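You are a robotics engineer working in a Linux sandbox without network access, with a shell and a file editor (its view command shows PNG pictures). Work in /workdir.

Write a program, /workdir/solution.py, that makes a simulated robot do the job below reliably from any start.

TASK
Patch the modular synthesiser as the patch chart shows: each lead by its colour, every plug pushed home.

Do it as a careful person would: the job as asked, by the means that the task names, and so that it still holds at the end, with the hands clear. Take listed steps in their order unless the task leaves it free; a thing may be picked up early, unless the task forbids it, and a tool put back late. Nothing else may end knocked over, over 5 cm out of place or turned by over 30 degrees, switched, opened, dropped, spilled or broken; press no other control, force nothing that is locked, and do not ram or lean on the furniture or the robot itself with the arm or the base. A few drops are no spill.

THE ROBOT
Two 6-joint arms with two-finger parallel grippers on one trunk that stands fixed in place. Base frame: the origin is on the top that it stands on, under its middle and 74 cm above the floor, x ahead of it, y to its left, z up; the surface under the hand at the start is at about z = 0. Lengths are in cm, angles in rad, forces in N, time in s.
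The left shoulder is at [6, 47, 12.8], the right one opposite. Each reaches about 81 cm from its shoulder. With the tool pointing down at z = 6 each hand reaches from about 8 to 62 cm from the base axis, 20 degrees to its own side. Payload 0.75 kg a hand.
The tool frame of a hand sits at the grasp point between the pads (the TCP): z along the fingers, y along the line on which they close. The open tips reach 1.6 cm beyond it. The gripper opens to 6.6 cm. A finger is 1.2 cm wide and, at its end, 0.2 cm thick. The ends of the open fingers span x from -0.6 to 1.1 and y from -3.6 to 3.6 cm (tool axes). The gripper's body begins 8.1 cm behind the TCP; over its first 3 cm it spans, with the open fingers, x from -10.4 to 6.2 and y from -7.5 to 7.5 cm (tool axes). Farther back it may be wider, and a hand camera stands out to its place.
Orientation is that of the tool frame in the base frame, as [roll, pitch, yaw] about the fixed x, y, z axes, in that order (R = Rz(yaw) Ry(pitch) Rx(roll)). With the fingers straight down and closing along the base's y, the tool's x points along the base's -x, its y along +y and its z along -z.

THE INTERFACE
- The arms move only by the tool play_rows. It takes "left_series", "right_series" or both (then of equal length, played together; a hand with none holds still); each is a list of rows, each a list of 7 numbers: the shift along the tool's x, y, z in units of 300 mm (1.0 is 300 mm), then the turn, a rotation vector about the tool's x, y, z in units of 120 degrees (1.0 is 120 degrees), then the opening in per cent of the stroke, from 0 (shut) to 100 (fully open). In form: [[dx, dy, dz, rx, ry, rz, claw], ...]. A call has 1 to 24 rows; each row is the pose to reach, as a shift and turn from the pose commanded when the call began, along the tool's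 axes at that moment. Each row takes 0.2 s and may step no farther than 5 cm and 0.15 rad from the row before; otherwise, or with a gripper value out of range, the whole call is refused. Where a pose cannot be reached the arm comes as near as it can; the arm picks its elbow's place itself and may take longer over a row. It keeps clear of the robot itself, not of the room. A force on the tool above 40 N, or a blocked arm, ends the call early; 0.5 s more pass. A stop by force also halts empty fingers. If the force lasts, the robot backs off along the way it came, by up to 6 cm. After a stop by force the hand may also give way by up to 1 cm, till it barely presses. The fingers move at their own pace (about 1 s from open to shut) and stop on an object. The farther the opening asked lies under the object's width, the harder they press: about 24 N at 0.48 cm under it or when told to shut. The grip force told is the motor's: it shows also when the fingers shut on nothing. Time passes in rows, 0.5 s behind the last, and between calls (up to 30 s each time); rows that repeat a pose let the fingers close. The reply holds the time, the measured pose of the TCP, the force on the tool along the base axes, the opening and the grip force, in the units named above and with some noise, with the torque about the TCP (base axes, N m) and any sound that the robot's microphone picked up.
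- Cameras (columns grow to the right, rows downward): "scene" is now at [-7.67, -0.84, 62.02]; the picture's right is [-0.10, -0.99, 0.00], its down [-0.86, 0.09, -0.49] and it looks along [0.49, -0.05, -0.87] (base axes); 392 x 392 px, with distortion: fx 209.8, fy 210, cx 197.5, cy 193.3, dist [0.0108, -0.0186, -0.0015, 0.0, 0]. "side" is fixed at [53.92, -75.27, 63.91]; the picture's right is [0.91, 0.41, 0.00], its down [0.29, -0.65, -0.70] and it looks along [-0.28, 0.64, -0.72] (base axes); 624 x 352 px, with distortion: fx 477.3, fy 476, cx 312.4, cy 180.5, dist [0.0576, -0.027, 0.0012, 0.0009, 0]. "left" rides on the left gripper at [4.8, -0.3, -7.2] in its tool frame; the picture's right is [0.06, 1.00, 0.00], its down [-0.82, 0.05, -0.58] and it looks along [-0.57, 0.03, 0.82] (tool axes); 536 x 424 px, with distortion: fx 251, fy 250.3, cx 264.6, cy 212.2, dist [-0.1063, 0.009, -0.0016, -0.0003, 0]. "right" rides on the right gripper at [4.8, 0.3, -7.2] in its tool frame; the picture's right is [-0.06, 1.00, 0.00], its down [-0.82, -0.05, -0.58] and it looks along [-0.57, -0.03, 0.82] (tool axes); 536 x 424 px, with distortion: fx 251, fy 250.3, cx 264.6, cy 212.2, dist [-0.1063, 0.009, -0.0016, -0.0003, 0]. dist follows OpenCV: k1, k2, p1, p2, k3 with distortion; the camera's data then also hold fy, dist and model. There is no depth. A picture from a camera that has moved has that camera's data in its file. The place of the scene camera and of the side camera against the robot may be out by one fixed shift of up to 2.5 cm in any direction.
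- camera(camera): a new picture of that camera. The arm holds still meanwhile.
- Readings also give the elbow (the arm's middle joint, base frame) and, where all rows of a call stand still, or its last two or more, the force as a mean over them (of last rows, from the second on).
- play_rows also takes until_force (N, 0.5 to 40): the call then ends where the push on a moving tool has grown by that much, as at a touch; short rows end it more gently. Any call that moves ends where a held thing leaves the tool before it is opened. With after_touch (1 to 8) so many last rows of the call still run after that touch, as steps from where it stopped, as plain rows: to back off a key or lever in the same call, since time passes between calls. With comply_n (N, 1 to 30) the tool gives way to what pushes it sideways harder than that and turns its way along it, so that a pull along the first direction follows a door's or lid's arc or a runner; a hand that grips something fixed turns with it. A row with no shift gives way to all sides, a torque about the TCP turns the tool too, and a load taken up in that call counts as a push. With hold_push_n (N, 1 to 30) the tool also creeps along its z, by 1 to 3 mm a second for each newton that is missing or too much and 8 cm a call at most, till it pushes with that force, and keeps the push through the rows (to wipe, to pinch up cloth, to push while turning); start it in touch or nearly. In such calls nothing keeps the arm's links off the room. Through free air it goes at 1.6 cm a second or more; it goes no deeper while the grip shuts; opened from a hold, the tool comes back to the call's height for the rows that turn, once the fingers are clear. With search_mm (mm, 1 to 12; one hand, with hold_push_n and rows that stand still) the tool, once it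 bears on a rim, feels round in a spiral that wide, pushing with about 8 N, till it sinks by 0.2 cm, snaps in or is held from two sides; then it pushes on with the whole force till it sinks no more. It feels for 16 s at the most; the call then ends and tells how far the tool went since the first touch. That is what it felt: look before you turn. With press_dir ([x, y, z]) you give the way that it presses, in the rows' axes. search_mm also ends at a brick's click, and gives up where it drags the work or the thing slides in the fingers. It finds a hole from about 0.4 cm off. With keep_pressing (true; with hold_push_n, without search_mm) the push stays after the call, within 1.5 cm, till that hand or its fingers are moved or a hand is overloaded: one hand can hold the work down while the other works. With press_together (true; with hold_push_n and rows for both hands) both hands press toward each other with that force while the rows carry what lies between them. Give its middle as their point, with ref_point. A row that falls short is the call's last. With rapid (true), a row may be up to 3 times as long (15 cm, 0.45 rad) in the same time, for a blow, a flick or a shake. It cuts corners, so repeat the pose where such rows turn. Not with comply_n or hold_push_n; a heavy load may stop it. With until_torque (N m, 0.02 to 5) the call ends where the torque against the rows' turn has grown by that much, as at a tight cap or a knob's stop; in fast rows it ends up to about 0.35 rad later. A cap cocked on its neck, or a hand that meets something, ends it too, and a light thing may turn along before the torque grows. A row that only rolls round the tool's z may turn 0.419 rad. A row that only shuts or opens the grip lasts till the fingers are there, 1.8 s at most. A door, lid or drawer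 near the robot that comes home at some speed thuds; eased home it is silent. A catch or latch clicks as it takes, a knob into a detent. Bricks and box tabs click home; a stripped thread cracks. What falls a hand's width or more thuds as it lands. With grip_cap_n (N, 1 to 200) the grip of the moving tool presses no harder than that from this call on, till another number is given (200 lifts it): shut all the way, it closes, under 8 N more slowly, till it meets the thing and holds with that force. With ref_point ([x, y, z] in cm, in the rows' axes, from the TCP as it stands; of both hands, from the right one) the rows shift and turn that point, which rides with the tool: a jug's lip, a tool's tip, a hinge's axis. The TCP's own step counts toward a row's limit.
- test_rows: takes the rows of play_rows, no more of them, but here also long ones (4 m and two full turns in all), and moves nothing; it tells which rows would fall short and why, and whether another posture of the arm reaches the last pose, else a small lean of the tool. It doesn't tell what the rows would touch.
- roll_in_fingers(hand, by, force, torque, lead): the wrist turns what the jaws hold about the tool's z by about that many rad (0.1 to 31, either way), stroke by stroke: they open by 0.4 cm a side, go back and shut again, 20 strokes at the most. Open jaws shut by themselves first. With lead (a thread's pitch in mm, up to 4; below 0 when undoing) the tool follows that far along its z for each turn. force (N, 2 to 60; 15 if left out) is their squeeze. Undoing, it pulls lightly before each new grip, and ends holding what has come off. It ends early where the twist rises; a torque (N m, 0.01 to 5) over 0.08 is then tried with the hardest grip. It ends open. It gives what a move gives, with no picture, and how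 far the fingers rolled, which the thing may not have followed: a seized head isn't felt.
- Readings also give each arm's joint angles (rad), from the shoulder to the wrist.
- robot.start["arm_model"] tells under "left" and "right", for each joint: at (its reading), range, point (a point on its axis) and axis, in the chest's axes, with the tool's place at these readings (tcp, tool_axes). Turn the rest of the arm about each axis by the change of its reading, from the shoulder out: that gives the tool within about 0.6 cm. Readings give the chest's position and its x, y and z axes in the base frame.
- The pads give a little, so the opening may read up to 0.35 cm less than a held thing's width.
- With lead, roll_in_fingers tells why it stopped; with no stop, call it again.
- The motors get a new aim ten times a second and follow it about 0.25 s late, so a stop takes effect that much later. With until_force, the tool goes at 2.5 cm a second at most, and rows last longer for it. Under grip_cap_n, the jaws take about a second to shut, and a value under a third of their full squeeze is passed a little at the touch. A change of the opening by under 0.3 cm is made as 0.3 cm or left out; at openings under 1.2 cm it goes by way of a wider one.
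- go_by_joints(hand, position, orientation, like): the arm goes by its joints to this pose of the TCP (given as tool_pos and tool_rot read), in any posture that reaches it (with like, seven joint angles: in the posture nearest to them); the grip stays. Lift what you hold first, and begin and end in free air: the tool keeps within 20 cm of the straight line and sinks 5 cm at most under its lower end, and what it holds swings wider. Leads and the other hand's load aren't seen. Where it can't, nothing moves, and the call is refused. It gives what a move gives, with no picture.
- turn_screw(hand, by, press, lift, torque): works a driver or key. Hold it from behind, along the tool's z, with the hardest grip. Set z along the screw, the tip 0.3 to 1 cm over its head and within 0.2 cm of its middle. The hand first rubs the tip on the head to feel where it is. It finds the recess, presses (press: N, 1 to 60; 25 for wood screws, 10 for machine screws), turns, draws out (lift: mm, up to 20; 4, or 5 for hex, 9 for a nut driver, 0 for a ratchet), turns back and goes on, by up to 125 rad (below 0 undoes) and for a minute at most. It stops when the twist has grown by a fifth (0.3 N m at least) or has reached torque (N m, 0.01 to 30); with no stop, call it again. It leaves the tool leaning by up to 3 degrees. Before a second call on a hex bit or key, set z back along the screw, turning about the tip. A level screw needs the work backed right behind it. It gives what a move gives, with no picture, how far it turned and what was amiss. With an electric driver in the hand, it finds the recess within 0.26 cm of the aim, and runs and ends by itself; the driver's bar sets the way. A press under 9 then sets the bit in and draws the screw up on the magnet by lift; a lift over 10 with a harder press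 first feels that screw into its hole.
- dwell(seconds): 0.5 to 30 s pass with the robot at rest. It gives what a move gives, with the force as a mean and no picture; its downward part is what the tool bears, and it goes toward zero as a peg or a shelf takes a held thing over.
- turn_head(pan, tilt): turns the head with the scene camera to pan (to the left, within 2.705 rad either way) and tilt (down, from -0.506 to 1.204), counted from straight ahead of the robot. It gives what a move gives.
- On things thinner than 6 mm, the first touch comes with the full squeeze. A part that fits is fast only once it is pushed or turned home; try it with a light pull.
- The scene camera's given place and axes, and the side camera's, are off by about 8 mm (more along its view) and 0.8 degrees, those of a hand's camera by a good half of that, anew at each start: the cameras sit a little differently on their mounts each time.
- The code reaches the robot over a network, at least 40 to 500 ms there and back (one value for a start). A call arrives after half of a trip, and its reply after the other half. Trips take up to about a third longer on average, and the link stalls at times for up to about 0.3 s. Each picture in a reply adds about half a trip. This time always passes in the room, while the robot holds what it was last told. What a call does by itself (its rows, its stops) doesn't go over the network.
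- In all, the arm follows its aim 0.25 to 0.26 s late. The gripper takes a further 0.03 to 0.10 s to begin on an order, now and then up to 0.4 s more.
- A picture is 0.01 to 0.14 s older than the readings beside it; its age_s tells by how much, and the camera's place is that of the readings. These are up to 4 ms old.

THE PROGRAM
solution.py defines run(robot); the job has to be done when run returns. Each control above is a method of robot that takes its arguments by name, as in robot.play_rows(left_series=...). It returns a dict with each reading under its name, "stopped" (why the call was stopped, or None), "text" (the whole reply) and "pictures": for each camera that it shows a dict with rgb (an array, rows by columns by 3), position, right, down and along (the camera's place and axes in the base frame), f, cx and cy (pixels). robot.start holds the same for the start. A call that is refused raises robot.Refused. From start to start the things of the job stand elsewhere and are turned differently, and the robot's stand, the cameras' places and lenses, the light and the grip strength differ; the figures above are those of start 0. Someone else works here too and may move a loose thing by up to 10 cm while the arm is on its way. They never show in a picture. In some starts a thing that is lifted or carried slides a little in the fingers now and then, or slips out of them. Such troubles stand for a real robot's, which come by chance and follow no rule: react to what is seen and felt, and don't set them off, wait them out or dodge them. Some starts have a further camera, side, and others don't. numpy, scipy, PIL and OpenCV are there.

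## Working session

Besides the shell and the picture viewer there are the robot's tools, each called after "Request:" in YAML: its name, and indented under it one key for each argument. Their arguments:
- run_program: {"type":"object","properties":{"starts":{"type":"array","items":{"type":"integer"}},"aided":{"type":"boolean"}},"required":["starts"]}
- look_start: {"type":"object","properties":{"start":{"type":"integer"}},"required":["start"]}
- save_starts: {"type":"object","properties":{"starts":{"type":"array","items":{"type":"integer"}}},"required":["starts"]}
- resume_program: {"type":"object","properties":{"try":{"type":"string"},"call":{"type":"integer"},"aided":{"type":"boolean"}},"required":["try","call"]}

Start 0 reads:
t: 0.0
left_tool_pos: [32.33, 14.05, 23.05]
left_tool_rot: [3.129, -0.01, 3.136]
left_force: [-0.5, -1.0, -0.4]
left_moment: [0.01, 0.05, -0.02]
left_width: 6.6
left_finger_force: 0.0
left_joint angles: [0.897, 0.229, 0.0, 1.264, 0.0, 1.665, 0.89]
left_elbow: [13.91, 37.19, 40.72]
right_tool_pos: [31.92, -15.0, 26.88]
right_tool_rot: [-3.13, -0.01, -3.135]
right_force: [0.4, 0.1, -0.9]
right_moment: [-0.04, 0.03, -0.02]
right_width: 6.6
right_finger_force: 0.1
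right_joint angles: [0.89, 0.211, 0.0, 1.161, 0.002, 1.785, 0.883]
right_elbow: [13.61, -37.59, 40.89]
chest position: [-0.01, 0.02, 12.79]
chest axes: [[1.0, 0.0, 0.0], [0.0, 1.0, 0.0], [0.0, 0.0, 1.0]]
head pan, tilt: [-0.101, 1.054]
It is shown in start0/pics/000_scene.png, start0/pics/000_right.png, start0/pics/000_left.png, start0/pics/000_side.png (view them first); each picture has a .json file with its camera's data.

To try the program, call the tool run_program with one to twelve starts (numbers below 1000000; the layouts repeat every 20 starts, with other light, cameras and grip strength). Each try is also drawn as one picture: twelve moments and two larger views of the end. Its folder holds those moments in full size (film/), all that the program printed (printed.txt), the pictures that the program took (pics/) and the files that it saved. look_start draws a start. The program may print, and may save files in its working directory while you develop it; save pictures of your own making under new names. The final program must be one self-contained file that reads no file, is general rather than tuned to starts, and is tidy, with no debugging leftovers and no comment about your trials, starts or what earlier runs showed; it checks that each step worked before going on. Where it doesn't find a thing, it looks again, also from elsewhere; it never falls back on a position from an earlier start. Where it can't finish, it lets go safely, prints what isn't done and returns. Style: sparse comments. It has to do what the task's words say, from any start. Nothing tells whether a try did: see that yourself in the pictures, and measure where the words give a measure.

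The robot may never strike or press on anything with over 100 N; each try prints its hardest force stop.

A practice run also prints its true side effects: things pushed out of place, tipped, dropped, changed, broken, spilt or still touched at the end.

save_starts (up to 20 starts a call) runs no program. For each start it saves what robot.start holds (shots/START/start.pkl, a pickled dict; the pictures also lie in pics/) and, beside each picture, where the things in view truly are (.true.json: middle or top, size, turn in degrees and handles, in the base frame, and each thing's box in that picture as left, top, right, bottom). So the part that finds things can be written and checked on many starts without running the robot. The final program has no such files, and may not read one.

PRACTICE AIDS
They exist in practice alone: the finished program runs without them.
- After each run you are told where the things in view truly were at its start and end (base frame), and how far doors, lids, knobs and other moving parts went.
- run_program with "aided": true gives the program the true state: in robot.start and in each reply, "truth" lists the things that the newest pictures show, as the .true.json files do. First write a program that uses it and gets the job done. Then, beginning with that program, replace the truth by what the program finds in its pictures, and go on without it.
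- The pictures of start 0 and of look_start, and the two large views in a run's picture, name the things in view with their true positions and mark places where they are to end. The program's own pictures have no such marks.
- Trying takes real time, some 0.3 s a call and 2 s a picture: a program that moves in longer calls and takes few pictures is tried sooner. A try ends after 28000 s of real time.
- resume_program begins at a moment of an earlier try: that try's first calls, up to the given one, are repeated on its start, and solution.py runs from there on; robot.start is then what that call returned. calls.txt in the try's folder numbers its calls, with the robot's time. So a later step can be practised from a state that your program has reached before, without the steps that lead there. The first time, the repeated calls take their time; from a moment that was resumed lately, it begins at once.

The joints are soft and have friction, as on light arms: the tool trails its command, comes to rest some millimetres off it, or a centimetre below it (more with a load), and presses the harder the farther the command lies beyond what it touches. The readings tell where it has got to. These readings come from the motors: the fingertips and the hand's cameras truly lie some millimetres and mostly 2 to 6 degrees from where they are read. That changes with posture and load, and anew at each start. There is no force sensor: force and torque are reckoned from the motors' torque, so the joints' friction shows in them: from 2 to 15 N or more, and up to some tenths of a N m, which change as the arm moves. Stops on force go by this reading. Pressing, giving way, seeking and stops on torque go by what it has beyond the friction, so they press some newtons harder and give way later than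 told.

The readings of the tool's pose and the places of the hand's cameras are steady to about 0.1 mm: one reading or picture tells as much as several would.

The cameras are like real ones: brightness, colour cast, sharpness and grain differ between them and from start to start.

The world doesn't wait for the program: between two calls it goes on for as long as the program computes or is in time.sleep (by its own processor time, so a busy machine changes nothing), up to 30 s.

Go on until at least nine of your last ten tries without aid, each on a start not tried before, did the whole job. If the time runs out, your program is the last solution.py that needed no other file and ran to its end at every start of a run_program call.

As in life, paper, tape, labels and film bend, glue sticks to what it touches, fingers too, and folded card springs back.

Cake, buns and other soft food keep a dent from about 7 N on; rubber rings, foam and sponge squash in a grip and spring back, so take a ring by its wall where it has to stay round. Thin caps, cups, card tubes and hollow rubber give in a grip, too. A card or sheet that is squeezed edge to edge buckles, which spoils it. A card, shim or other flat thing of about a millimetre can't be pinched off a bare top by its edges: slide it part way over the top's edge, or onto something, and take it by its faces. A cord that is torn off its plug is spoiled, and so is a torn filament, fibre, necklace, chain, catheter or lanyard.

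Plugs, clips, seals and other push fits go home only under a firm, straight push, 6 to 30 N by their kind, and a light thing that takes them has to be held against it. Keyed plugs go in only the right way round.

```bash
cd /workdir; ls -laR . | head -60; cat start0/pics/*.json; nproc; free -g; python3 -c "import cv2, scipy, numpy; print(cv2.__version__, scipy.__version__, numpy.__version__)"; pip list 2>/dev/null | head -80
```

```text
.:
total 16
drwxr-xr-x  4 agent agent 4096 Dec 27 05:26 .
drwxr-xr-x 22 root  root  4096 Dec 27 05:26 ..
drwxr-xr-x  2 agent agent 4096 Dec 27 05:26 pics
drwxr-xr-x  3 agent agent 4096 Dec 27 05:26 start0

./pics:
total 8
drwxr-xr-x 2 agent agent 4096 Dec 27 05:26 .
drwxr-xr-x 4 agent agent 4096 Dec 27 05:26 ..

./start0:
total 12
drwxr-xr-x 3 agent agent 4096 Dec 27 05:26 .
drwxr-xr-x 4 agent agent 4096 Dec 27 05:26 ..
drwxr-xr-x 2 agent agent 4096 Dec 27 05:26 pics

./start0/pics:
total 1224
drwxr-xr-x 2 agent agent   4096 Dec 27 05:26 .
drwxr-xr-x 3 agent agent   4096 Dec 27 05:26 ..
-rw-r--r-- 1 agent agent    272 Jan  1  1970 000_left.json
-rw-r--r-- 1 agent agent 287819 Jan  1  1970 000_left.png
-rw-r--r-- 1 agent agent    277 Jan  1  1970 000_right.json
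-rw-r--r-- 1 agent agent 351120 Jan  1  1970 000_right.png
-rw-r--r-- 1 agent agent    268 Jan  1  1970 000_scene.json
-rw-r--r-- 1 agent agent 222409 Jan  1  1970 000_scene.png
-rw-r--r-- 1 agent agent    272 Jan  1  1970 000_side.json
-rw-r--r-- 1 agent agent 357444 Jan  1  1970 000_side.png
{"position": [27.65, 13.73, 30.33], "right": [-0.054, 0.9984, 0.0138], "down": [0.8231, 0.0366, 0.5667], "along": [0.5653, 0.042, -0.8238], "f": 251.0, "cx": 264.6, "cy": 212.2, "fy": 250.3, "dist": [-0.1063, 0.009, -0.0016, -0.0003, 0], "model": "radial", "age_s": 0.037}{"position": [27.15, -14.66, 34.17], "right": [0.0532, 0.9985, -0.0113], "down": [0.8233, -0.0374, 0.5664], "along": [0.5651, -0.0394, -0.8241], "f": 251.0, "cx": 264.6, "cy": 212.2, "fy": 250.3, "dist": [-0.1063, 0.009, -0.0016, -0.0003, 0], "model": "radial", "age_s": 0.016}{"position": [-7.67, -0.84, 62.02], "right": [-0.1012, -0.9949, 0.0], "down": [-0.865, 0.088, -0.4939], "along": [0.4914, -0.05, -0.8695], "f": 209.8, "cx": 197.5, "cy": 193.3, "fy": 210.0, "dist": [0.0108, -0.0186, -0.0015, 0.0, 0], "model": "radial", "age_s": 0.044}{"position": [53.92, -75.27, 63.91], "right": [0.9131, 0.4077, 0.0], "down": [0.2919, -0.6537, -0.6982], "along": [-0.2847, 0.6375, -0.7159], "f": 477.3, "cx": 312.4, "cy": 180.5, "fy": 476.0, "dist": [0.0576, -0.027, 0.0012, 0.0009, 0], "model": "radial", "age_s": 0.102}2
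               total        used        free      shared  buff/cache   available
Mem:               3           0           3           0           0           3
Swap:              0           0           0
4.12.0 1.16.1 2.3.5
```

View /workdir/start0/pics/000_scene.png

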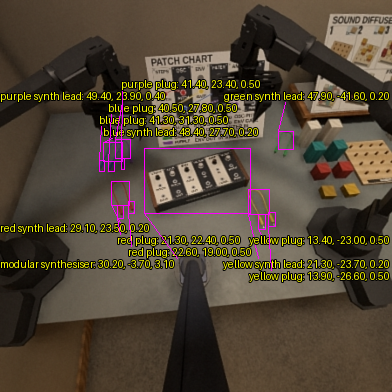

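View /workdir/start0/pics/000_right.png

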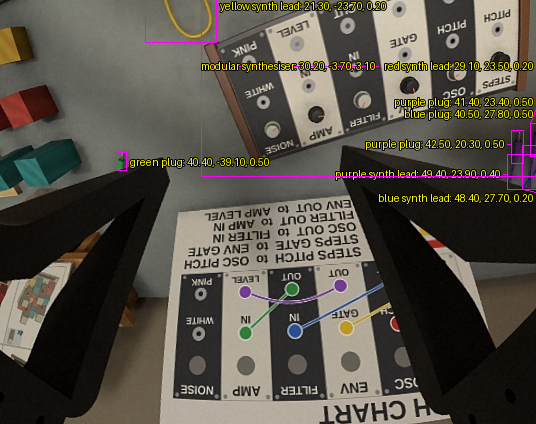

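View /workdir/start0/pics/000_left.png

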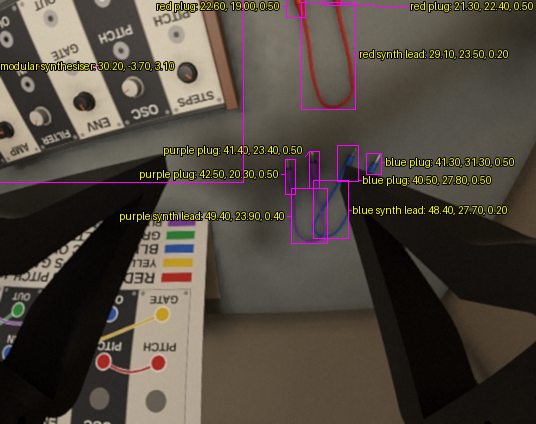

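View /workdir/start0/pics/000_side.png

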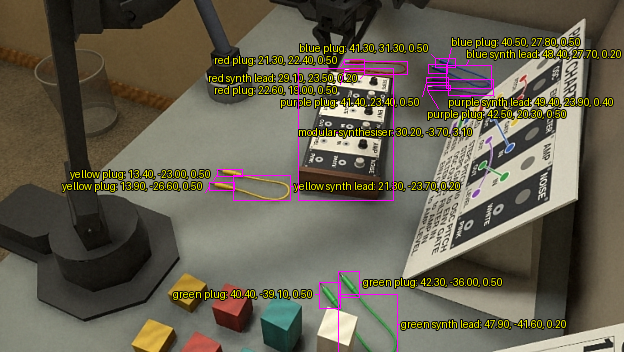

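Request:
save_starts:
  starts: [0,1,2,3,4,5,6,7,8,9,10,11,12,13,14,15,16,17,18,19]

```text
shots/0: start.pkl, pics/000_scene.true.json, pics/000_right.true.json, pics/000_left.true.json, pics/000_side.true.json
shots/1: start.pkl, pics/000_scene.true.json, pics/000_right.true.json, pics/000_left.true.json, pics/000_side.true.json
shots/2: start.pkl, pics/000_scene.true.json, pics/000_right.true.json, pics/000_left.true.json, pics/000_side.true.json
shots/3: start.pkl, pics/000_scene.true.json, pics/000_right.true.json, pics/000_left.true.json, pics/000_side.true.json
shots/4: start.pkl, pics/000_scene.true.json, pics/000_right.true.json, pics/000_left.true.json, pics/000_side.true.json
shots/5: start.pkl, pics/000_scene.true.json, pics/000_right.true.json, pics/000_left.true.json, pics/000_side.true.json
shots/6: start.pkl, pics/000_scene.true.json, pics/000_right.true.json, pics/000_left.true.json, pics/000_side.true.json
shots/7: start.pkl, pics/000_scene.true.json, pics/000_right.true.json, pics/000_left.true.json, pics/000_side.true.json
shots/8: start.pkl, pics/000_scene.true.json, pics/000_right.true.json, pics/000_left.true.json, pics/000_side.true.json
shots/9: start.pkl, pics/000_scene.true.json, pics/000_right.true.json, pics/000_left.true.json, pics/000_side.true.json
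shots/10: start.pkl, pics/000_scene.true.json, pics/000_right.true.json, pics/000_left.true.json, pics/000_side.true.json
shots/11: start.pkl, pics/000_scene.true.json, pics/000_right.true.json, pics/000_left.true.json, pics/000_side.true.json
shots/12: start.pkl, pics/000_scene.true.json, pics/000_right.true.json, pics/000_left.true.json, pics/000_side.true.json
shots/13: start.pkl, pics/000_scene.true.json, pics/000_right.true.json, pics/000_left.true.json, pics/000_side.true.json
shots/14: start.pkl, pics/000_scene.true.json, pics/000_right.true.json, pics/000_left.true.json, pics/000_side.true.json
shots/15: start.pkl, pics/000_scene.true.json, pics/000_right.true.json, pics/000_left.true.json, pics/000_side.true.json
shots/16: start.pkl, pics/000_scene.true.json, pics/000_right.true.json, pics/000_left.true.json, pics/000_side.true.json
shots/17: start.pkl, pics/000_scene.true.json, pics/000_right.true.json, pics/000_left.true.json, pics/000_side.true.json
shots/18: start.pkl, pics/000_scene.true.json, pics/000_right.true.json, pics/000_left.true.json, pics/000_side.true.json
shots/19: start.pkl, pics/000_scene.true.json, pics/000_right.true.json, pics/000_left.true.json, pics/000_side.true.json
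```

```bash
cd /workdir; ls shots/0 shots/0/pics; cat shots/0/pics/000_scene.true.json; echo; python3 -c "
import pickle
s=pickle.load(open('shots/0/start.pkl','rb'))
for k,v in s.items():
    if k=='pictures':
        for c,p in v.items(): print(c,{a:(b if a!='rgb' else b.shape) for a,b in p.items()})
    else: print(k,':',v)
"; python3 -m pip list 2>/dev/null; python3 --version; fc-list | head; which gcc g++ cc
```

```text
shots/0:
pics
start.pkl

shots/0/pics:
000_left.json
000_left.png
000_left.true.json
000_right.json
000_right.png
000_right.true.json
000_scene.json
000_scene.png
000_scene.true.json
000_side.json
000_side.png
000_side.true.json
{"time_s": 0.0, "things": [{"name": "red synth lead", "centre": [29.1, 23.5, 0.2], "corners": [[23.4, 23.2, 0.5], [24.8, 19.9, 0.5], [33.5, 23.5, 0.2], [32.6, 26.2, 0.2]], "top_z": 0.5, "box": [111, 181, 129, 205]}, {"name": "red plug", "centre": [21.3, 22.4, 0.5], "size": [1.0, 1.0, 5.0], "yaw": 112.0, "tilt": 90, "foot_top_z": [0.0, 1.0], "box": [117, 205, 123, 218]}, {"name": "red plug", "centre": [22.6, 19.0, 0.5], "size": [1.0, 1.0, 5.0], "yaw": 112.0, "tilt": 90, "foot_top_z": [0.0, 1.0], "box": [128, 201, 134, 213]}, {"name": "yellow synth lead", "centre": [21.3, -23.7, 0.2], "corners": [[15.7, -22.7, 0.5], [16.2, -26.3, 0.5], [25.4, -24.3, 0.2], [24.7, -21.3, 0.2]], "top_z": 0.5, "box": [248, 189, 269, 214]}, {"name": "yellow plug", "centre": [13.4, -23.0, 0.5], "size": [1.0, 1.0, 5.0], "yaw": 98.0, "tilt": 90, "foot_top_z": [0.0, 1.0], "box": [258, 214, 265, 229]}, {"name": "yellow plug", "centre": [13.9, -26.6, 0.5], "size": [1.0, 1.0, 5.0], "yaw": 98.0, "tilt": 90, "foot_top_z": [0.0, 1.0], "box": [268, 212, 275, 226]}, {"name": "blue synth lead", "centre": [48.4, 27.7, 0.2], "corners": [[42.7, 27.3, 0.5], [51.5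, 25.1, 0.2], [52.5, 28.3, 0.2], [43.6, 30.8, 0.5]], "top_z": 0.5, "box": [103, 142, 122, 161]}, {"name": "blue plug", "centre": [41.3, 31.3, 0.5], "size": [1.0, 1.0, 5.0], "yaw": 77.0, "tilt": 90, "foot_top_z": [0.0, 1.0], "box": [99, 160, 104, 171]}, {"name": "blue plug", "centre": [40.5, 27.8, 0.5], "size": [1.0, 1.0, 5.0], "yaw": 76.0, "tilt": 90, "foot_top_z": [0.0, 1.0], "box": [108, 161, 114, 171]}, {"name": "green synth lead", "centre": [47.9, -41.6, 0.2], "corners": [[42.4, -40.3, 0.5], [50.5, -44.9, 0.2], [51.9, -42.0, 0.2], [44.3, -37.2, 0.5]], "top_z": 0.5, "box": [278, 131, 293, 149]}, {"name": "green plug", "centre": [42.3, -36.0, 0.5], "size": [1.0, 1.0, 5.0], "yaw": 58.0, "tilt": 90, "foot_top_z": [0.0, 1.0]}, {"name": "green plug", "centre": [40.4, -39.1, 0.5], "size": [1.0, 1.0, 5.0], "yaw": 58.0, "tilt": 90, "foot_top_z": [0.0, 1.0]}, {"name": "purple synth lead", "centre": [49.4, 23.9, 0.4], "corners": [[43.7, 24.0, 0.5], [44.7, 20.9, 0.5], [53.6, 24.0, 0.3], [52.8, 26.6, 0.6]], "top_z": 0.7, "box": [115, 139, 130, 158]}, {"name": "purple plug", "centre": [41.4, 23.4, 0.5], "size": [1.0, 1.0, 5.0], "yaw": 105.0, "tilt": 89, "foot_top_z": [-0.1, 1.1], "box": [121, 158, 124, 169]}, {"name": "purple plug", "centre": [42.5, 20.3, 0.5], "size": [1.0, 1.0, 5.0], "yaw": 104.0, "tilt": 90, "foot_top_z": [-0.1, 1.0]}, {"name": "modular synthesiser", "centre": [30.2, -3.7, 3.1], "size": [32.9, 14.4, 6.2], "yaw": -77.0, "tilt": 0, "foot_top_z": [0.0, 6.2], "box": [144, 148, 250, 213]}]}
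stopped : None
text : t: 0.0
left_tool_pos: [32.33, 14.05, 23.05]
left_tool_rot: [3.129, -0.01, 3.136]
left_force: [-0.5, -1.0, -0.4]
left_moment: [0.01, 0.05, -0.02]
left_width: 6.6
left_finger_force: 0.0
left_joint angles: [0.897, 0.229, 0.0, 1.264, 0.0, 1.665, 0.89]
left_elbow: [13.91, 37.19, 40.72]
right_tool_pos: [31.92, -15.0, 26.88]
right_tool_rot: [-3.13, -0.01, -3.135]
right_force: [0.4, 0.1, -0.9]
right_moment: [-0.04, 0.03, -0.02]
right_width: 6.6
right_finger_force: 0.1
right_joint angles: [0.89, 0.211, 0.0, 1.161, 0.002, 1.785, 0.883]
right_elbow: [13.61, -37.59, 40.89]
chest position: [-0.01, 0.02, 12.79]
chest axes: [[1.0, 0.0, 0.0], [0.0, 1.0, 0.0], [0.0, 0.0, 1.0]]
head pan, tilt: [-0.101, 1.054]
t : 0.0
left_tool_pos : [32.33, 14.05, 23.05]
left_tool_rot : [3.129, -0.01, 3.136]
left_force : [-0.5, -1.0, -0.4]
left_moment : [0.01, 0.05, -0.02]
left_width : 6.6
left_finger_force : 0.0
left_joint angles : [0.897, 0.229, 0.0, 1.264, 0.0, 1.665, 0.89]
left_elbow : [13.91, 37.19, 40.72]
right_tool_pos : [31.92, -15.0, 26.88]
right_tool_rot : [-3.13, -0.01, -3.135]
right_force : [0.4, 0.1, -0.9]
right_moment : [-0.04, 0.03, -0.02]
right_width : 6.6
right_finger_force : 0.1
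right_joint angles : [0.89, 0.211, 0.0, 1.161, 0.002, 1.785, 0.883]
right_elbow : [13.61, -37.59, 40.89]
chest position : [-0.01, 0.02, 12.79]
chest axes : [[1.0, 0.0, 0.0], [0.0, 1.0, 0.0], [0.0, 0.0, 1.0]]
head pan, tilt : [-0.101, 1.054]
scene {'position': array([-7.67, -0.84, 62.02]), 'right': array([-0.1012, -0.9949,  0.    ]), 'down': array([-0.865 ,  0.088 , -0.4939]), 'along': array([ 0.4914, -0.05  , -0.8695]), 'f': 209.8, 'cx': 197.5, 'cy': 193.3, 'fy': 210.0, 'dist': array([ 0.0108, -0.0186, -0.0015,  0.    ,  0.    ]), 'model': 'radial', 'age_s': 0.044, 'rgb': (392, 392, 3)}
right {'position': array([ 27.15, -14.66,  34.17]), 'right': array([ 0.0532,  0.9985, -0.0113]), 'down': array([ 0.8233, -0.0374,  0.5664]), 'along': array([ 0.5651, -0.0394, -0.8241]), 'f': 251.0, 'cx': 264.6, 'cy': 212.2, 'fy': 250.3, 'dist': array([-0.1063,  0.009 , -0.0016, -0.0003,  0.    ]), 'model': 'radial', 'age_s': 0.016, 'rgb': (424, 536, 3)}
left {'position': array([27.65, 13.73, 30.33]), 'right': array([-0.054 ,  0.9984,  0.0138]), 'down': array([0.8231, 0.0366, 0.5667]), 'along': array([ 0.5653,  0.042 , -0.8238]), 'f': 251.0, 'cx': 264.6, 'cy': 212.2, 'fy': 250.3, 'dist': array([-0.1063,  0.009 , -0.0016, -0.0003,  0.    ]), 'model': 'radial', 'age_s': 0.037, 'rgb': (424, 536, 3)}
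side {'position': array([ 53.92, -75.27,  63.91]), 'right': array([0.9131, 0.4077, 0.    ]), 'down': array([ 0.2919, -0.6537, -0.6982]), 'along': array([-0.2847,  0.6375, -0.7159]), 'f': 477.3, 'cx': 312.4, 'cy': 180.5, 'fy': 476.0, 'dist': array([ 0.0576, -0.027 ,  0.0012,  0.0009,  0.    ]), 'model': 'radial', 'age_s': 0.102, 'rgb': (352, 624, 3)}
arm_model : {'left': {'at': [0.89658, 0.22846, 0.0, 1.26432, 0.00035, 1.66539, 0.89029], 'range': [[-3.05433, 3.05433], [-1.81514, 1.22173], [0.0, 0.0], [0.03491, 3.10669], [-3.05433, 3.05433], [-1.8326, 2.19911], [-3.05433, 3.05433]], 'point': [[6.0, 47.0, -4.8], [6.0, 47.0, 0.0], [6.0, 47.0, 0.0], [13.86, 37.16, 27.87], [26.31, 21.58, 29.43], [32.54, 13.8, 30.21], [32.42, 13.93, 19.74]], 'axis': [[0.0, 0.0, -1.0], [0.7812, 0.6243, 0.0], [0.0, 0.0, 0.0], [0.7812, 0.6243, 0.0], [-0.6224, 0.7788, -0.0779], [0.7812, 0.6243, -0.0004], [0.0107, -0.0127, 0.9999]], 'slides': [False, False, False, False, False, False, False], 'tcp': [32.33, 14.05, 10.24], 'tool_axes': [[-0.9999, 0.0055, 0.0099], [0.0056, 0.9999, 0.0127], [-0.0099, 0.0127, -0.9999]]}, 'right': {'at': [0.88977, 0.21031, 0.0, 1.16152, 0.00122, 1.78565, 0.88261], 'range': [[-3.05433, 3.05433], [-1.81514, 1.22173], [0.0, 0.0], [0.03491, 3.10669], [-3.05433, 3.05433], [-1.8326, 2.19911], [-3.05433, 3.05433]], 'point': [[6.0, -47.0, -4.8], [6.0, -47.0, 0.0], [6.0, -47.0, 0.0], [13.61, -37.61, 28.1], [25.95, -22.38, 32.05], [32.12, -14.76, 34.03], [32.01, -14.88, 23.56]], 'axis': [[0.0, 0.0, 1.0], [-0.777, 0.6295, 0.0], [0.0, 0.0, 0.0], [-0.777, 0.6295, 0.0], [0.6171, 0.7616, 0.1976], [-0.7771, 0.6294, 0.0012], [-0.011, -0.0116, -0.9999]], 'slides': [False, False, False, False, False, False, False], 'tcp': [31.91, -14.99, 14.06], 'tool_axes': [[-0.9999, -0.0067, 0.0103], [-0.0068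, 0.9999, -0.0115], [-0.0102, -0.0116, -0.9999]]}}
Python 3.13.15bash: fc-list: command not found
which: no gcc in (/usr/local/sbin:/usr/local/bin:/usr/sbin:/usr/bin:/sbin:/bin)
which: no g++ in (/usr/local/sbin:/usr/local/bin:/usr/sbin:/usr/bin:/sbin:/bin)
which: no cc in (/usr/local/sbin:/usr/local/bin:/usr/sbin:/usr/bin:/sbin:/bin)
```

```bash
cd /workdir; mkdir -p v; cat > mont.py <<'E'
import cv2, numpy as np, sys
def mont(ims, cols, scale=1.0):
    ims=[cv2.resize(i,None,fx=scale,fy=scale,interpolation=cv2.INTER_CUBIC) if scale!=1 else i for i in ims]
    h=max(i.shape[0] for i in ims); w=max(i.shape[1] for i in ims)
    rows=(len(ims)+cols-1)//cols
    out=np.zeros((rows*h,cols*w,3),np.uint8)
    for k,i in enumerate(ims):
        if i.ndim==2: i=cv2.cvtColor(i,cv2.COLOR_GRAY2BGR)
        out[k//cols*h:k//cols*h+i.shape[0], k%cols*w:k%cols*w+i.shape[1]]=i
    return out
E
python3 -c "
from mont import *
for g in range(2):
    ims=[cv2.imread(f'shots/{s}/pics/000_scene.png')[20:290] for s in range(g*10,g*10+10)]
    for k,i in enumerate(ims): cv2.putText(i,str(g*10+k),(5,20),0,0.7,(0,255,255),2)
    cv2.imwrite(f'v/scene{g}.png',mont(ims,3,1.6))
"
python3 -c "
import json,glob
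for s in range(20):
    th={}
    for f in sorted(glob.glob(f'shots/{s}/pics/*.true.json')):
        for t in json.load(open(f))['things']:
            th[(t['name'],tuple(t['centre']))]=t
    print(s, len(glob.glob(f'shots/{s}/pics/*.true.json')), [ (t['centre'],t['size'],t['yaw']) for k,t in th.items() if 'modular' in k[0]], [(k[0].split()[0],k[1][:2]) for k in th if 'lead' in k[0]], [k[0] for k in th if 'lead' not in k[0] and 'plug' not in k[0] and 'modular' not in k[0]])
"
```

```text
0 4 [([30.2, -3.7, 3.1], [32.9, 14.4, 6.2], -77.0)] [('red', (29.1, 23.5)), ('yellow', (21.3, -23.7)), ('blue', (48.4, 27.7)), ('green', (47.9, -41.6)), ('purple', (49.4, 23.9))] []
1 4 [([32.6, -3.9, 3.1], [32.9, 14.4, 6.2], -102.0)] [('red', (40.8, 23.0)), ('yellow', (19.8, -18.8)), ('blue', (32.4, 20.8)), ('green', (47.2, -33.1)), ('purple', (57.2, 17.1))] []
2 4 [([33.7, -1.2, 3.1], [32.9, 14.4, 6.2], -94.0)] [('red', (21.6, 19.2)), ('yellow', (16.0, -14.4)), ('blue', (50.0, 28.0)), ('green', (45.5, -28.7)), ('purple', (52.3, 22.5))] []
3 4 [([31.7, -1.9, 3.1], [32.9, 14.4, 6.2], -80.0)] [('red', (25.3, 21.8)), ('yellow', (20.4, -15.6)), ('blue', (49.5, 27.3)), ('green', (34.3, -34.1)), ('purple', (54.6, 18.7))] []
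4 4 [([32.4, -3.7, 3.1], [32.9, 14.4, 6.2], -97.0)] [('red', (24.7, 7.4)), ('yellow', (16.6, -20.0)), ('blue', (49.4, 27.9)), ('green', (42.7, -33.5)), ('purple', (56.7, 13.9))] []
5 4 [([36.1, -2.7, 3.1], [32.9, 14.4, 6.2], -86.0)] [('red', (21.5, 14.0)), ('yellow', (24.6, -20.8)), ('blue', (44.3, 25.5)), ('green', (31.0, -27.5)), ('purple', (58.7, 20.7))] []
6 4 [([31.8, -3.2, 3.1], [32.9, 14.4, 6.2], -111.0)] [('red', (21.9, 16.8)), ('yellow', (31.3, -28.0)), ('blue', (46.9, 27.8)), ('green', (45.1, -32.4)), ('purple', (59.8, 15.9))] []
7 4 [([31.7, -2.6, 3.1], [32.9, 14.4, 6.2], -105.0)] [('red', (23.1, 18.6)), ('yellow', (18.8, -17.3)), ('blue', (33.5, 32.7)), ('green', (38.8, -30.1)), ('purple', (50.7, 17.6))] []
8 4 [([32.9, -1.2, 3.1], [32.9, 14.4, 6.2], -89.0)] [('red', (21.0, 21.7)), ('yellow', (22.3, -21.7)), ('blue', (34.9, 32.0)), ('green', (42.2, -32.4)), ('purple', (56.2, 16.0))] []
9 4 [([34.5, -3.9, 3.1], [32.9, 14.4, 6.2], -92.0)] [('red', (23.6, 15.5)), ('yellow', (36.2, -25.9)), ('blue', (28.1, 32.2)), ('green', (39.7, -37.4)), ('purple', (58.1, 16.7))] []
10 4 [([31.2, 3.6, 3.1], [32.9, 14.4, 6.2], -85.0)] [('red', (19.5, 20.1)), ('yellow', (34.5, -15.9)), ('blue', (43.2, 34.3)), ('green', (40.3, -26.7)), ('purple', (52.3, 22.3))] []
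11 4 [([36.1, 3.0, 3.1], [32.9, 14.4, 6.2], -87.0)] [('red', (26.9, 25.4)), ('yellow', (24.8, -12.0)), ('blue', (47.1, 33.2)), ('green', (31.1, -30.1)), ('purple', (53.5, 26.8))] []
12 4 [([30.6, -2.9, 3.1], [32.9, 14.4, 6.2], -113.0)] [('red', (33.9, 18.3)), ('yellow', (18.6, -19.3)), ('blue', (51.2, 31.4)), ('green', (35.1, -29.9)), ('purple', (56.2, 16.7))] []
13 4 [([36.6, -3.4, 3.1], [32.9, 14.4, 6.2], -98.0)] [('red', (33.2, 24.3)), ('yellow', (27.0, -16.8)), ('blue', (36.2, 29.4)), ('green', (38.5, -33.3)), ('purple', (50.6, 17.9))] []
14 4 [([37.7, 1.1, 3.1], [32.9, 14.4, 6.2], -90.0)] [('red', (35.7, 21.8)), ('yellow', (27.5, -21.2)), ('blue', (44.1, 36.5)), ('green', (30.6, -32.3)), ('purple', (54.7, 21.4))] []
15 4 [([35.7, -3.9, 3.1], [32.9, 14.4, 6.2], -78.0)] [('red', (25.0, 9.7)), ('yellow', (21.4, -21.4)), ('blue', (36.9, 26.2)), ('green', (34.3, -36.0)), ('purple', (51.6, 22.1))] []
16 4 [([34.7, -2.4, 3.1], [32.9, 14.4, 6.2], -114.0)] [('red', (28.6, 19.1)), ('yellow', (23.6, -17.9)), ('blue', (47.6, 26.0)), ('green', (32.0, -32.1)), ('purple', (54.4, 21.0))] []
17 4 [([29.1, -3.0, 3.1], [32.9, 14.4, 6.2], -93.0)] [('red', (20.1, 14.1)), ('yellow', (19.3, -21.1)), ('blue', (46.0, 34.4)), ('green', (30.2, -35.5)), ('purple', (48.9, 20.3))] ['patch chart']
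18 4 [([34.3, 2.9, 3.1], [32.9, 14.4, 6.2], -88.0)] [('red', (31.1, 27.1)), ('yellow', (17.6, -9.7)), ('blue', (45.1, 39.1)), ('green', (47.4, -24.0)), ('purple', (55.8, 11.5))] ['patch chart']
19 4 [([36.0, -2.7, 3.1], [32.9, 14.4, 6.2], -87.0)] [('red', (15.8, 16.5)), ('yellow', (41.7, -24.5)), ('blue', (38.5, 23.1)), ('green', (50.4, -25.1)), ('purple', (52.7, 16.8))] []
```

View /workdir/v/scene0.png

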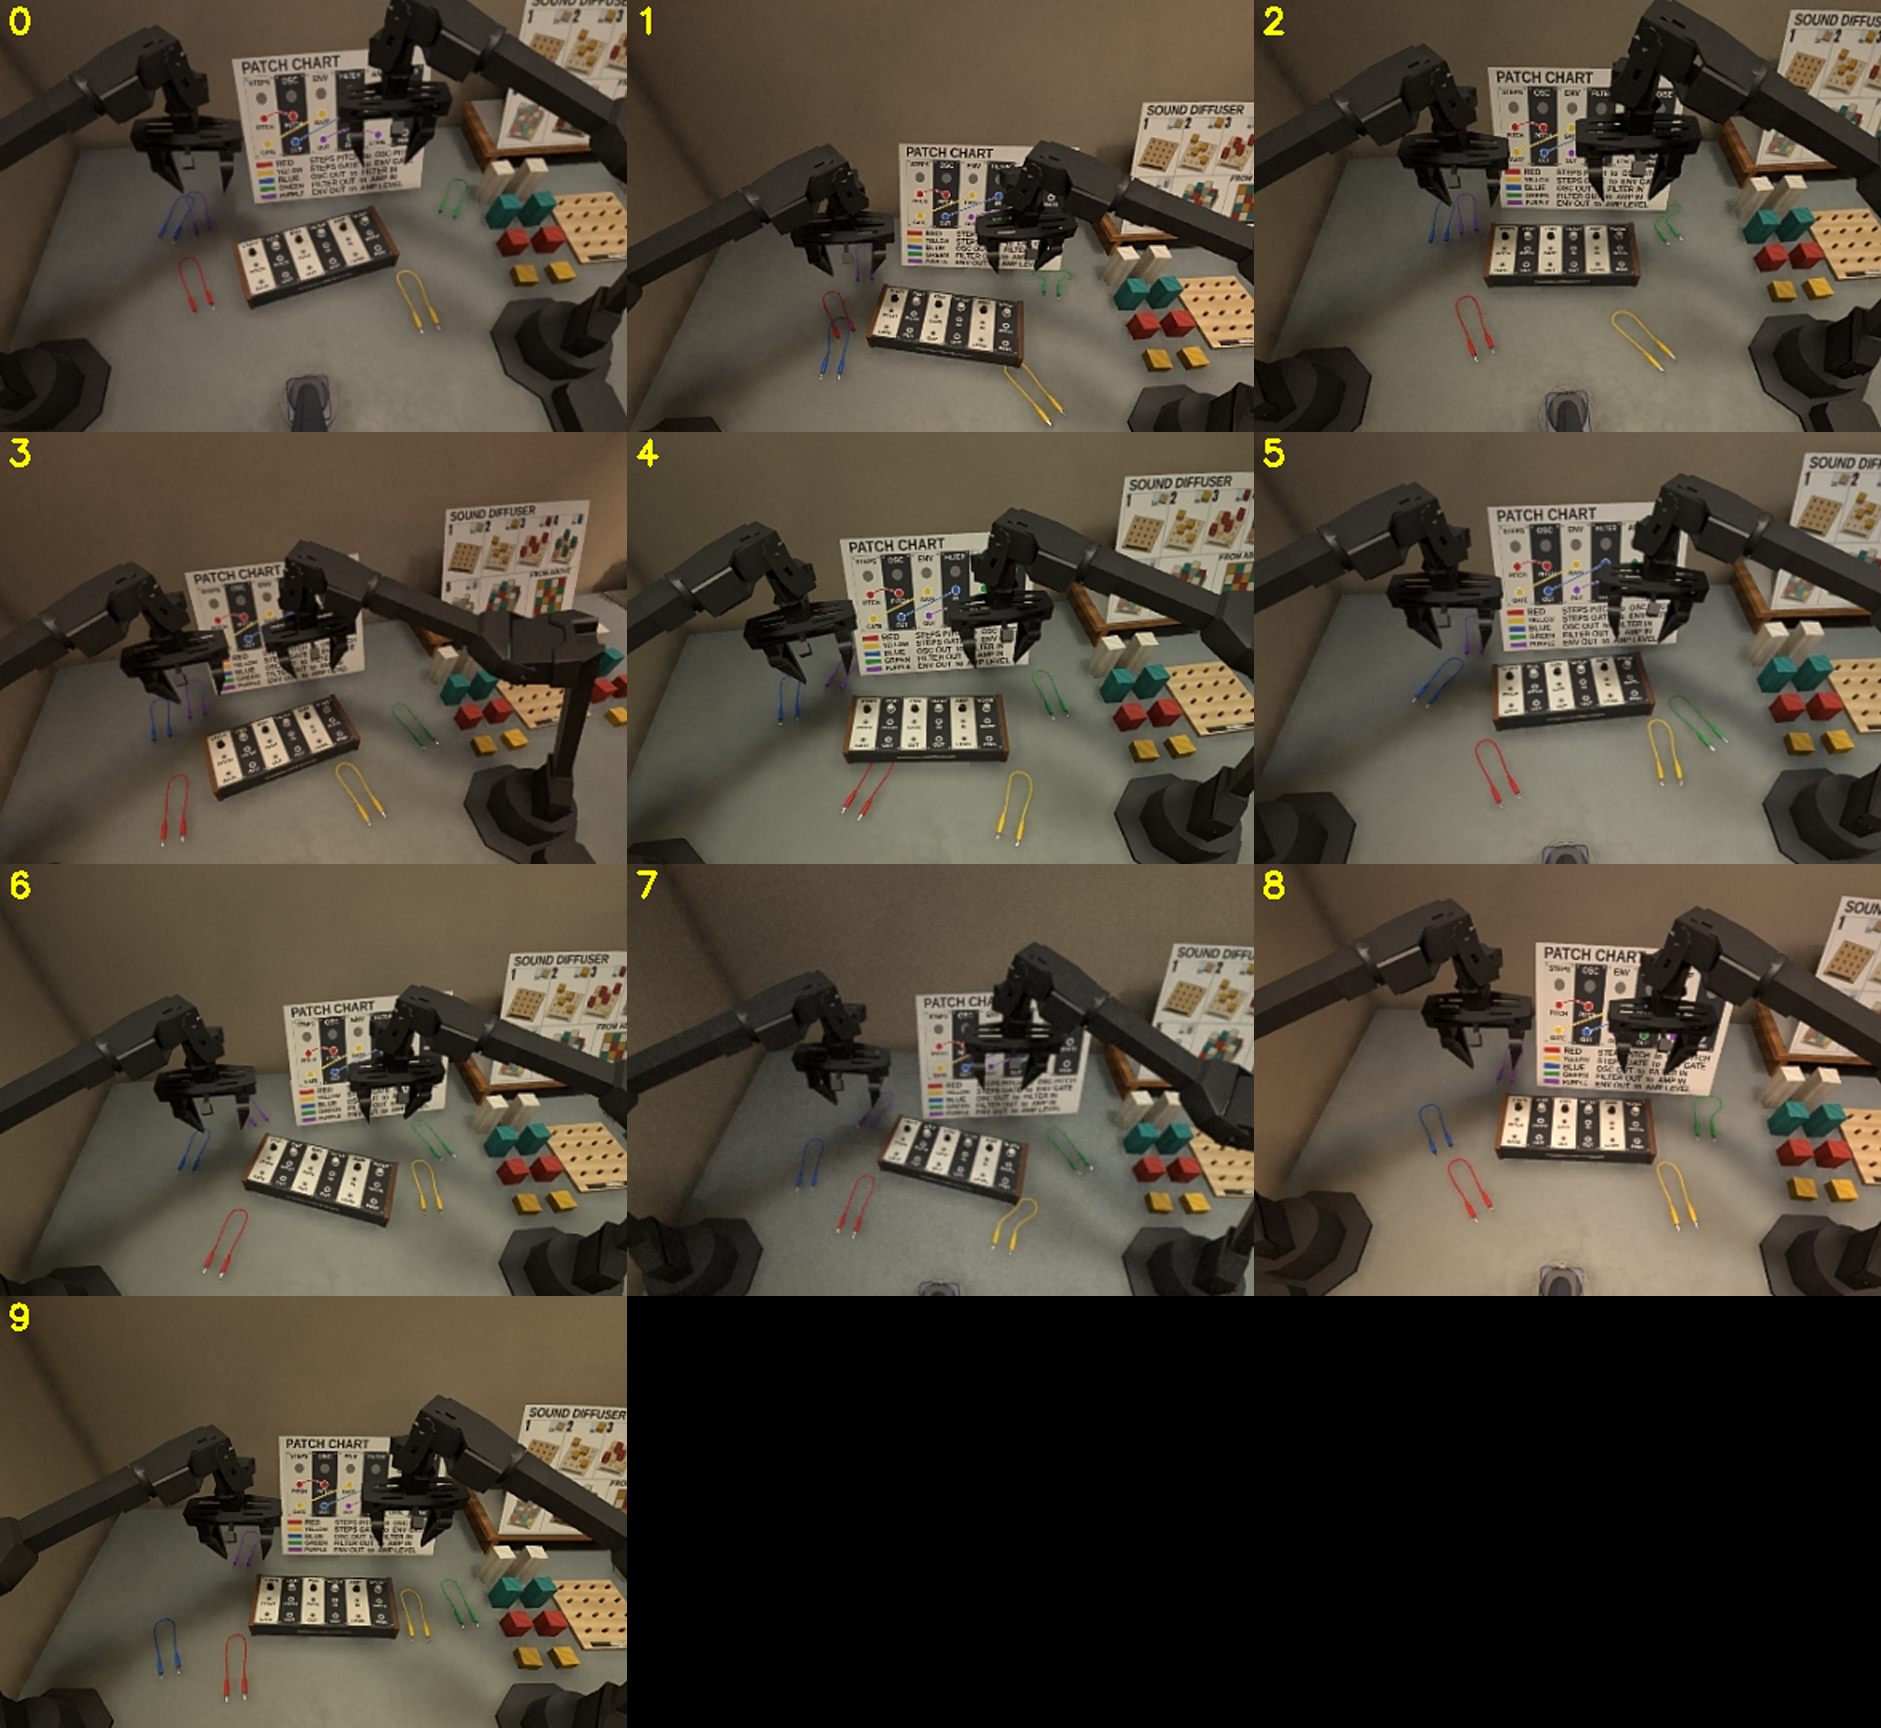

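View /workdir/v/scene1.png

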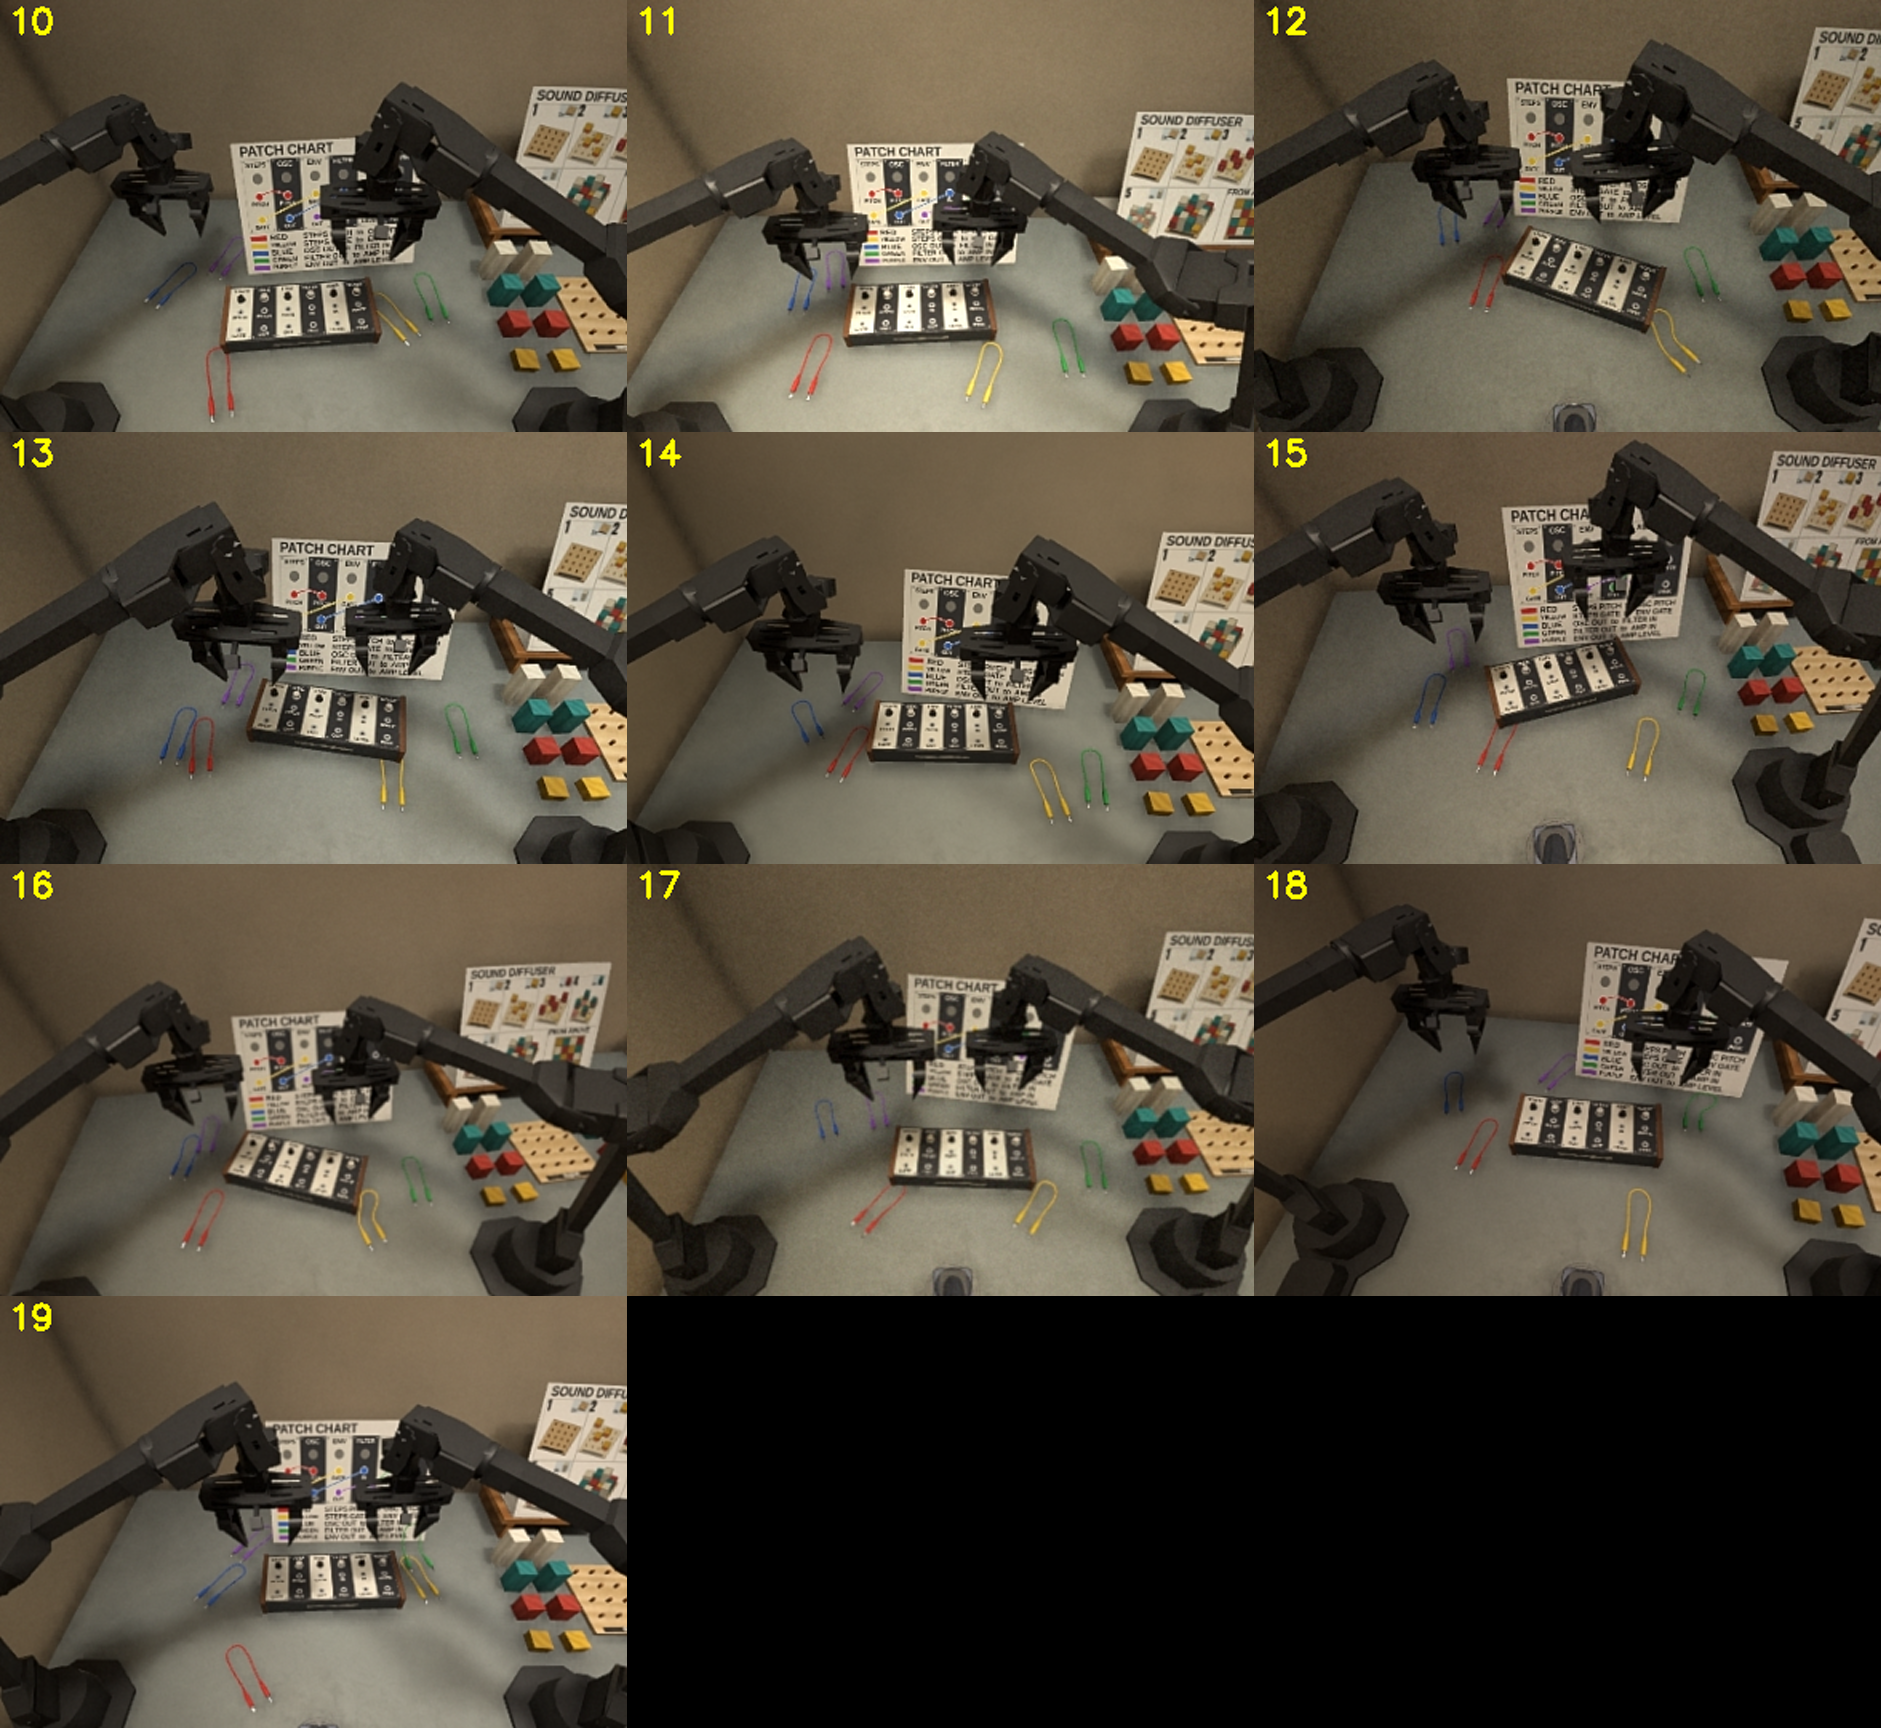

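```bash
cd /workdir; cat > solution.py <<'E'
import numpy as np, pickle, time, os, sys
from scipy.spatial.transform import Rotation as Rot
D=np.array([[-1,0,0],[0,1,0],[0,0,-1.]])
def Rz(a): return Rot.from_euler('z',a,degrees=True).as_matrix()
def Ry(a): return Rot.from_euler('y',a,degrees=True).as_matrix()
def Rx(a): return Rot.from_euler('x',a,degrees=True).as_matrix()
LOG=[]
class Arm:
    def __init__(s,robot,n):
        s.r=robot; s.n=n; st=robot.start
        s.p=np.array(st[n+'_tool_pos'],float); s.R=Rot.from_euler('xyz',st[n+'_tool_rot']).as_matrix(); s.g=100
    def go(s,p,R=None,g=None,step=4,hold=0,**kw):
        p=np.array(p,float); R=s.R if R is None else R; g=s.g if g is None else g
        d=s.R.T@(p-s.p); w=Rot.from_matrix(s.R.T@R).as_rotvec()
        n=int(max(1,np.ceil(np.linalg.norm(d)/step),np.ceil(np.linalg.norm(w)/0.14)))
        rows=[list(d*k/n/30)+list(w*k/n/np.radians(120))+[g] for k in range(1,n+1)]
        rows+=[rows[-1]]*hold
        t=time.time()
        o=s.r.play_rows(**{s.n+'_series':[[float(x) for x in r] for r in rows]},**kw)
        s.p,s.R,s.g=p,R,g
        Rm=Rot.from_euler('xyz',o[s.n+'_tool_rot']).as_matrix()
        print(s.n,'cmd',p.round(2),'err',(np.array(o[s.n+'_tool_pos'])-p).round(2),np.degrees(Rot.from_matrix(Rm@R.T).as_rotvec()).round(1),'F',o[s.n+'_force'],o['stopped'],list(o.get('pictures',{})),round(time.time()-t,2))
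        LOG.append(o)
        return o
def run(robot):
    print([a for a in dir(robot) if not a.startswith('_')])
    L,R=Arm(robot,'left'),Arm(robot,'right')
    def cam(c):
        t=time.time(); o=robot.camera(camera=c); LOG.append(o); print('cam',c,time.time()-t); return o
    o=R.go([25,-30,25],D); print(o['text'])
    o=L.go([27,0,14],D)
    o=cam('left'); print(o['text'], o.keys())
    for d in ([.1,0,0],[.1,0,0],[.1,0,0],[.1,0,0],[.1,0,0],[.1,0,0],[-.1,0,0],[-.1,0,0],[-.1,0,0],[-.1,0,0],[-.1,0,0],[-.1,0,0],[0,.1,0],[0,.1,0],[0,.1,0],[0,.1,0],[0,.1,0],[0,.1,0],[0,-.1,0],[0,-.1,0],[0,-.1,0],[0,-.1,0],[0,-.1,0],[0,-.1,0]):
        L.go(L.p+d)
    L.go([27,0,18],Ry(25)@D); cam('left'); cam('side')
    L.go([30,-4,24],Ry(35)@D); cam('left'); cam('side')
    R.go([25,-28,16],Rz(90)@Ry(-45)@D); cam('right'); cam('side')
    L.go([25,5,20],D,g=0,hold=4); cam('right'); cam('left')
    L.go([22,21,4],D,g=35); cam('left')
    cam('scene')
    pickle.dump(LOG,open('log.pkl','wb'))
E
```

```text
(no output)
```

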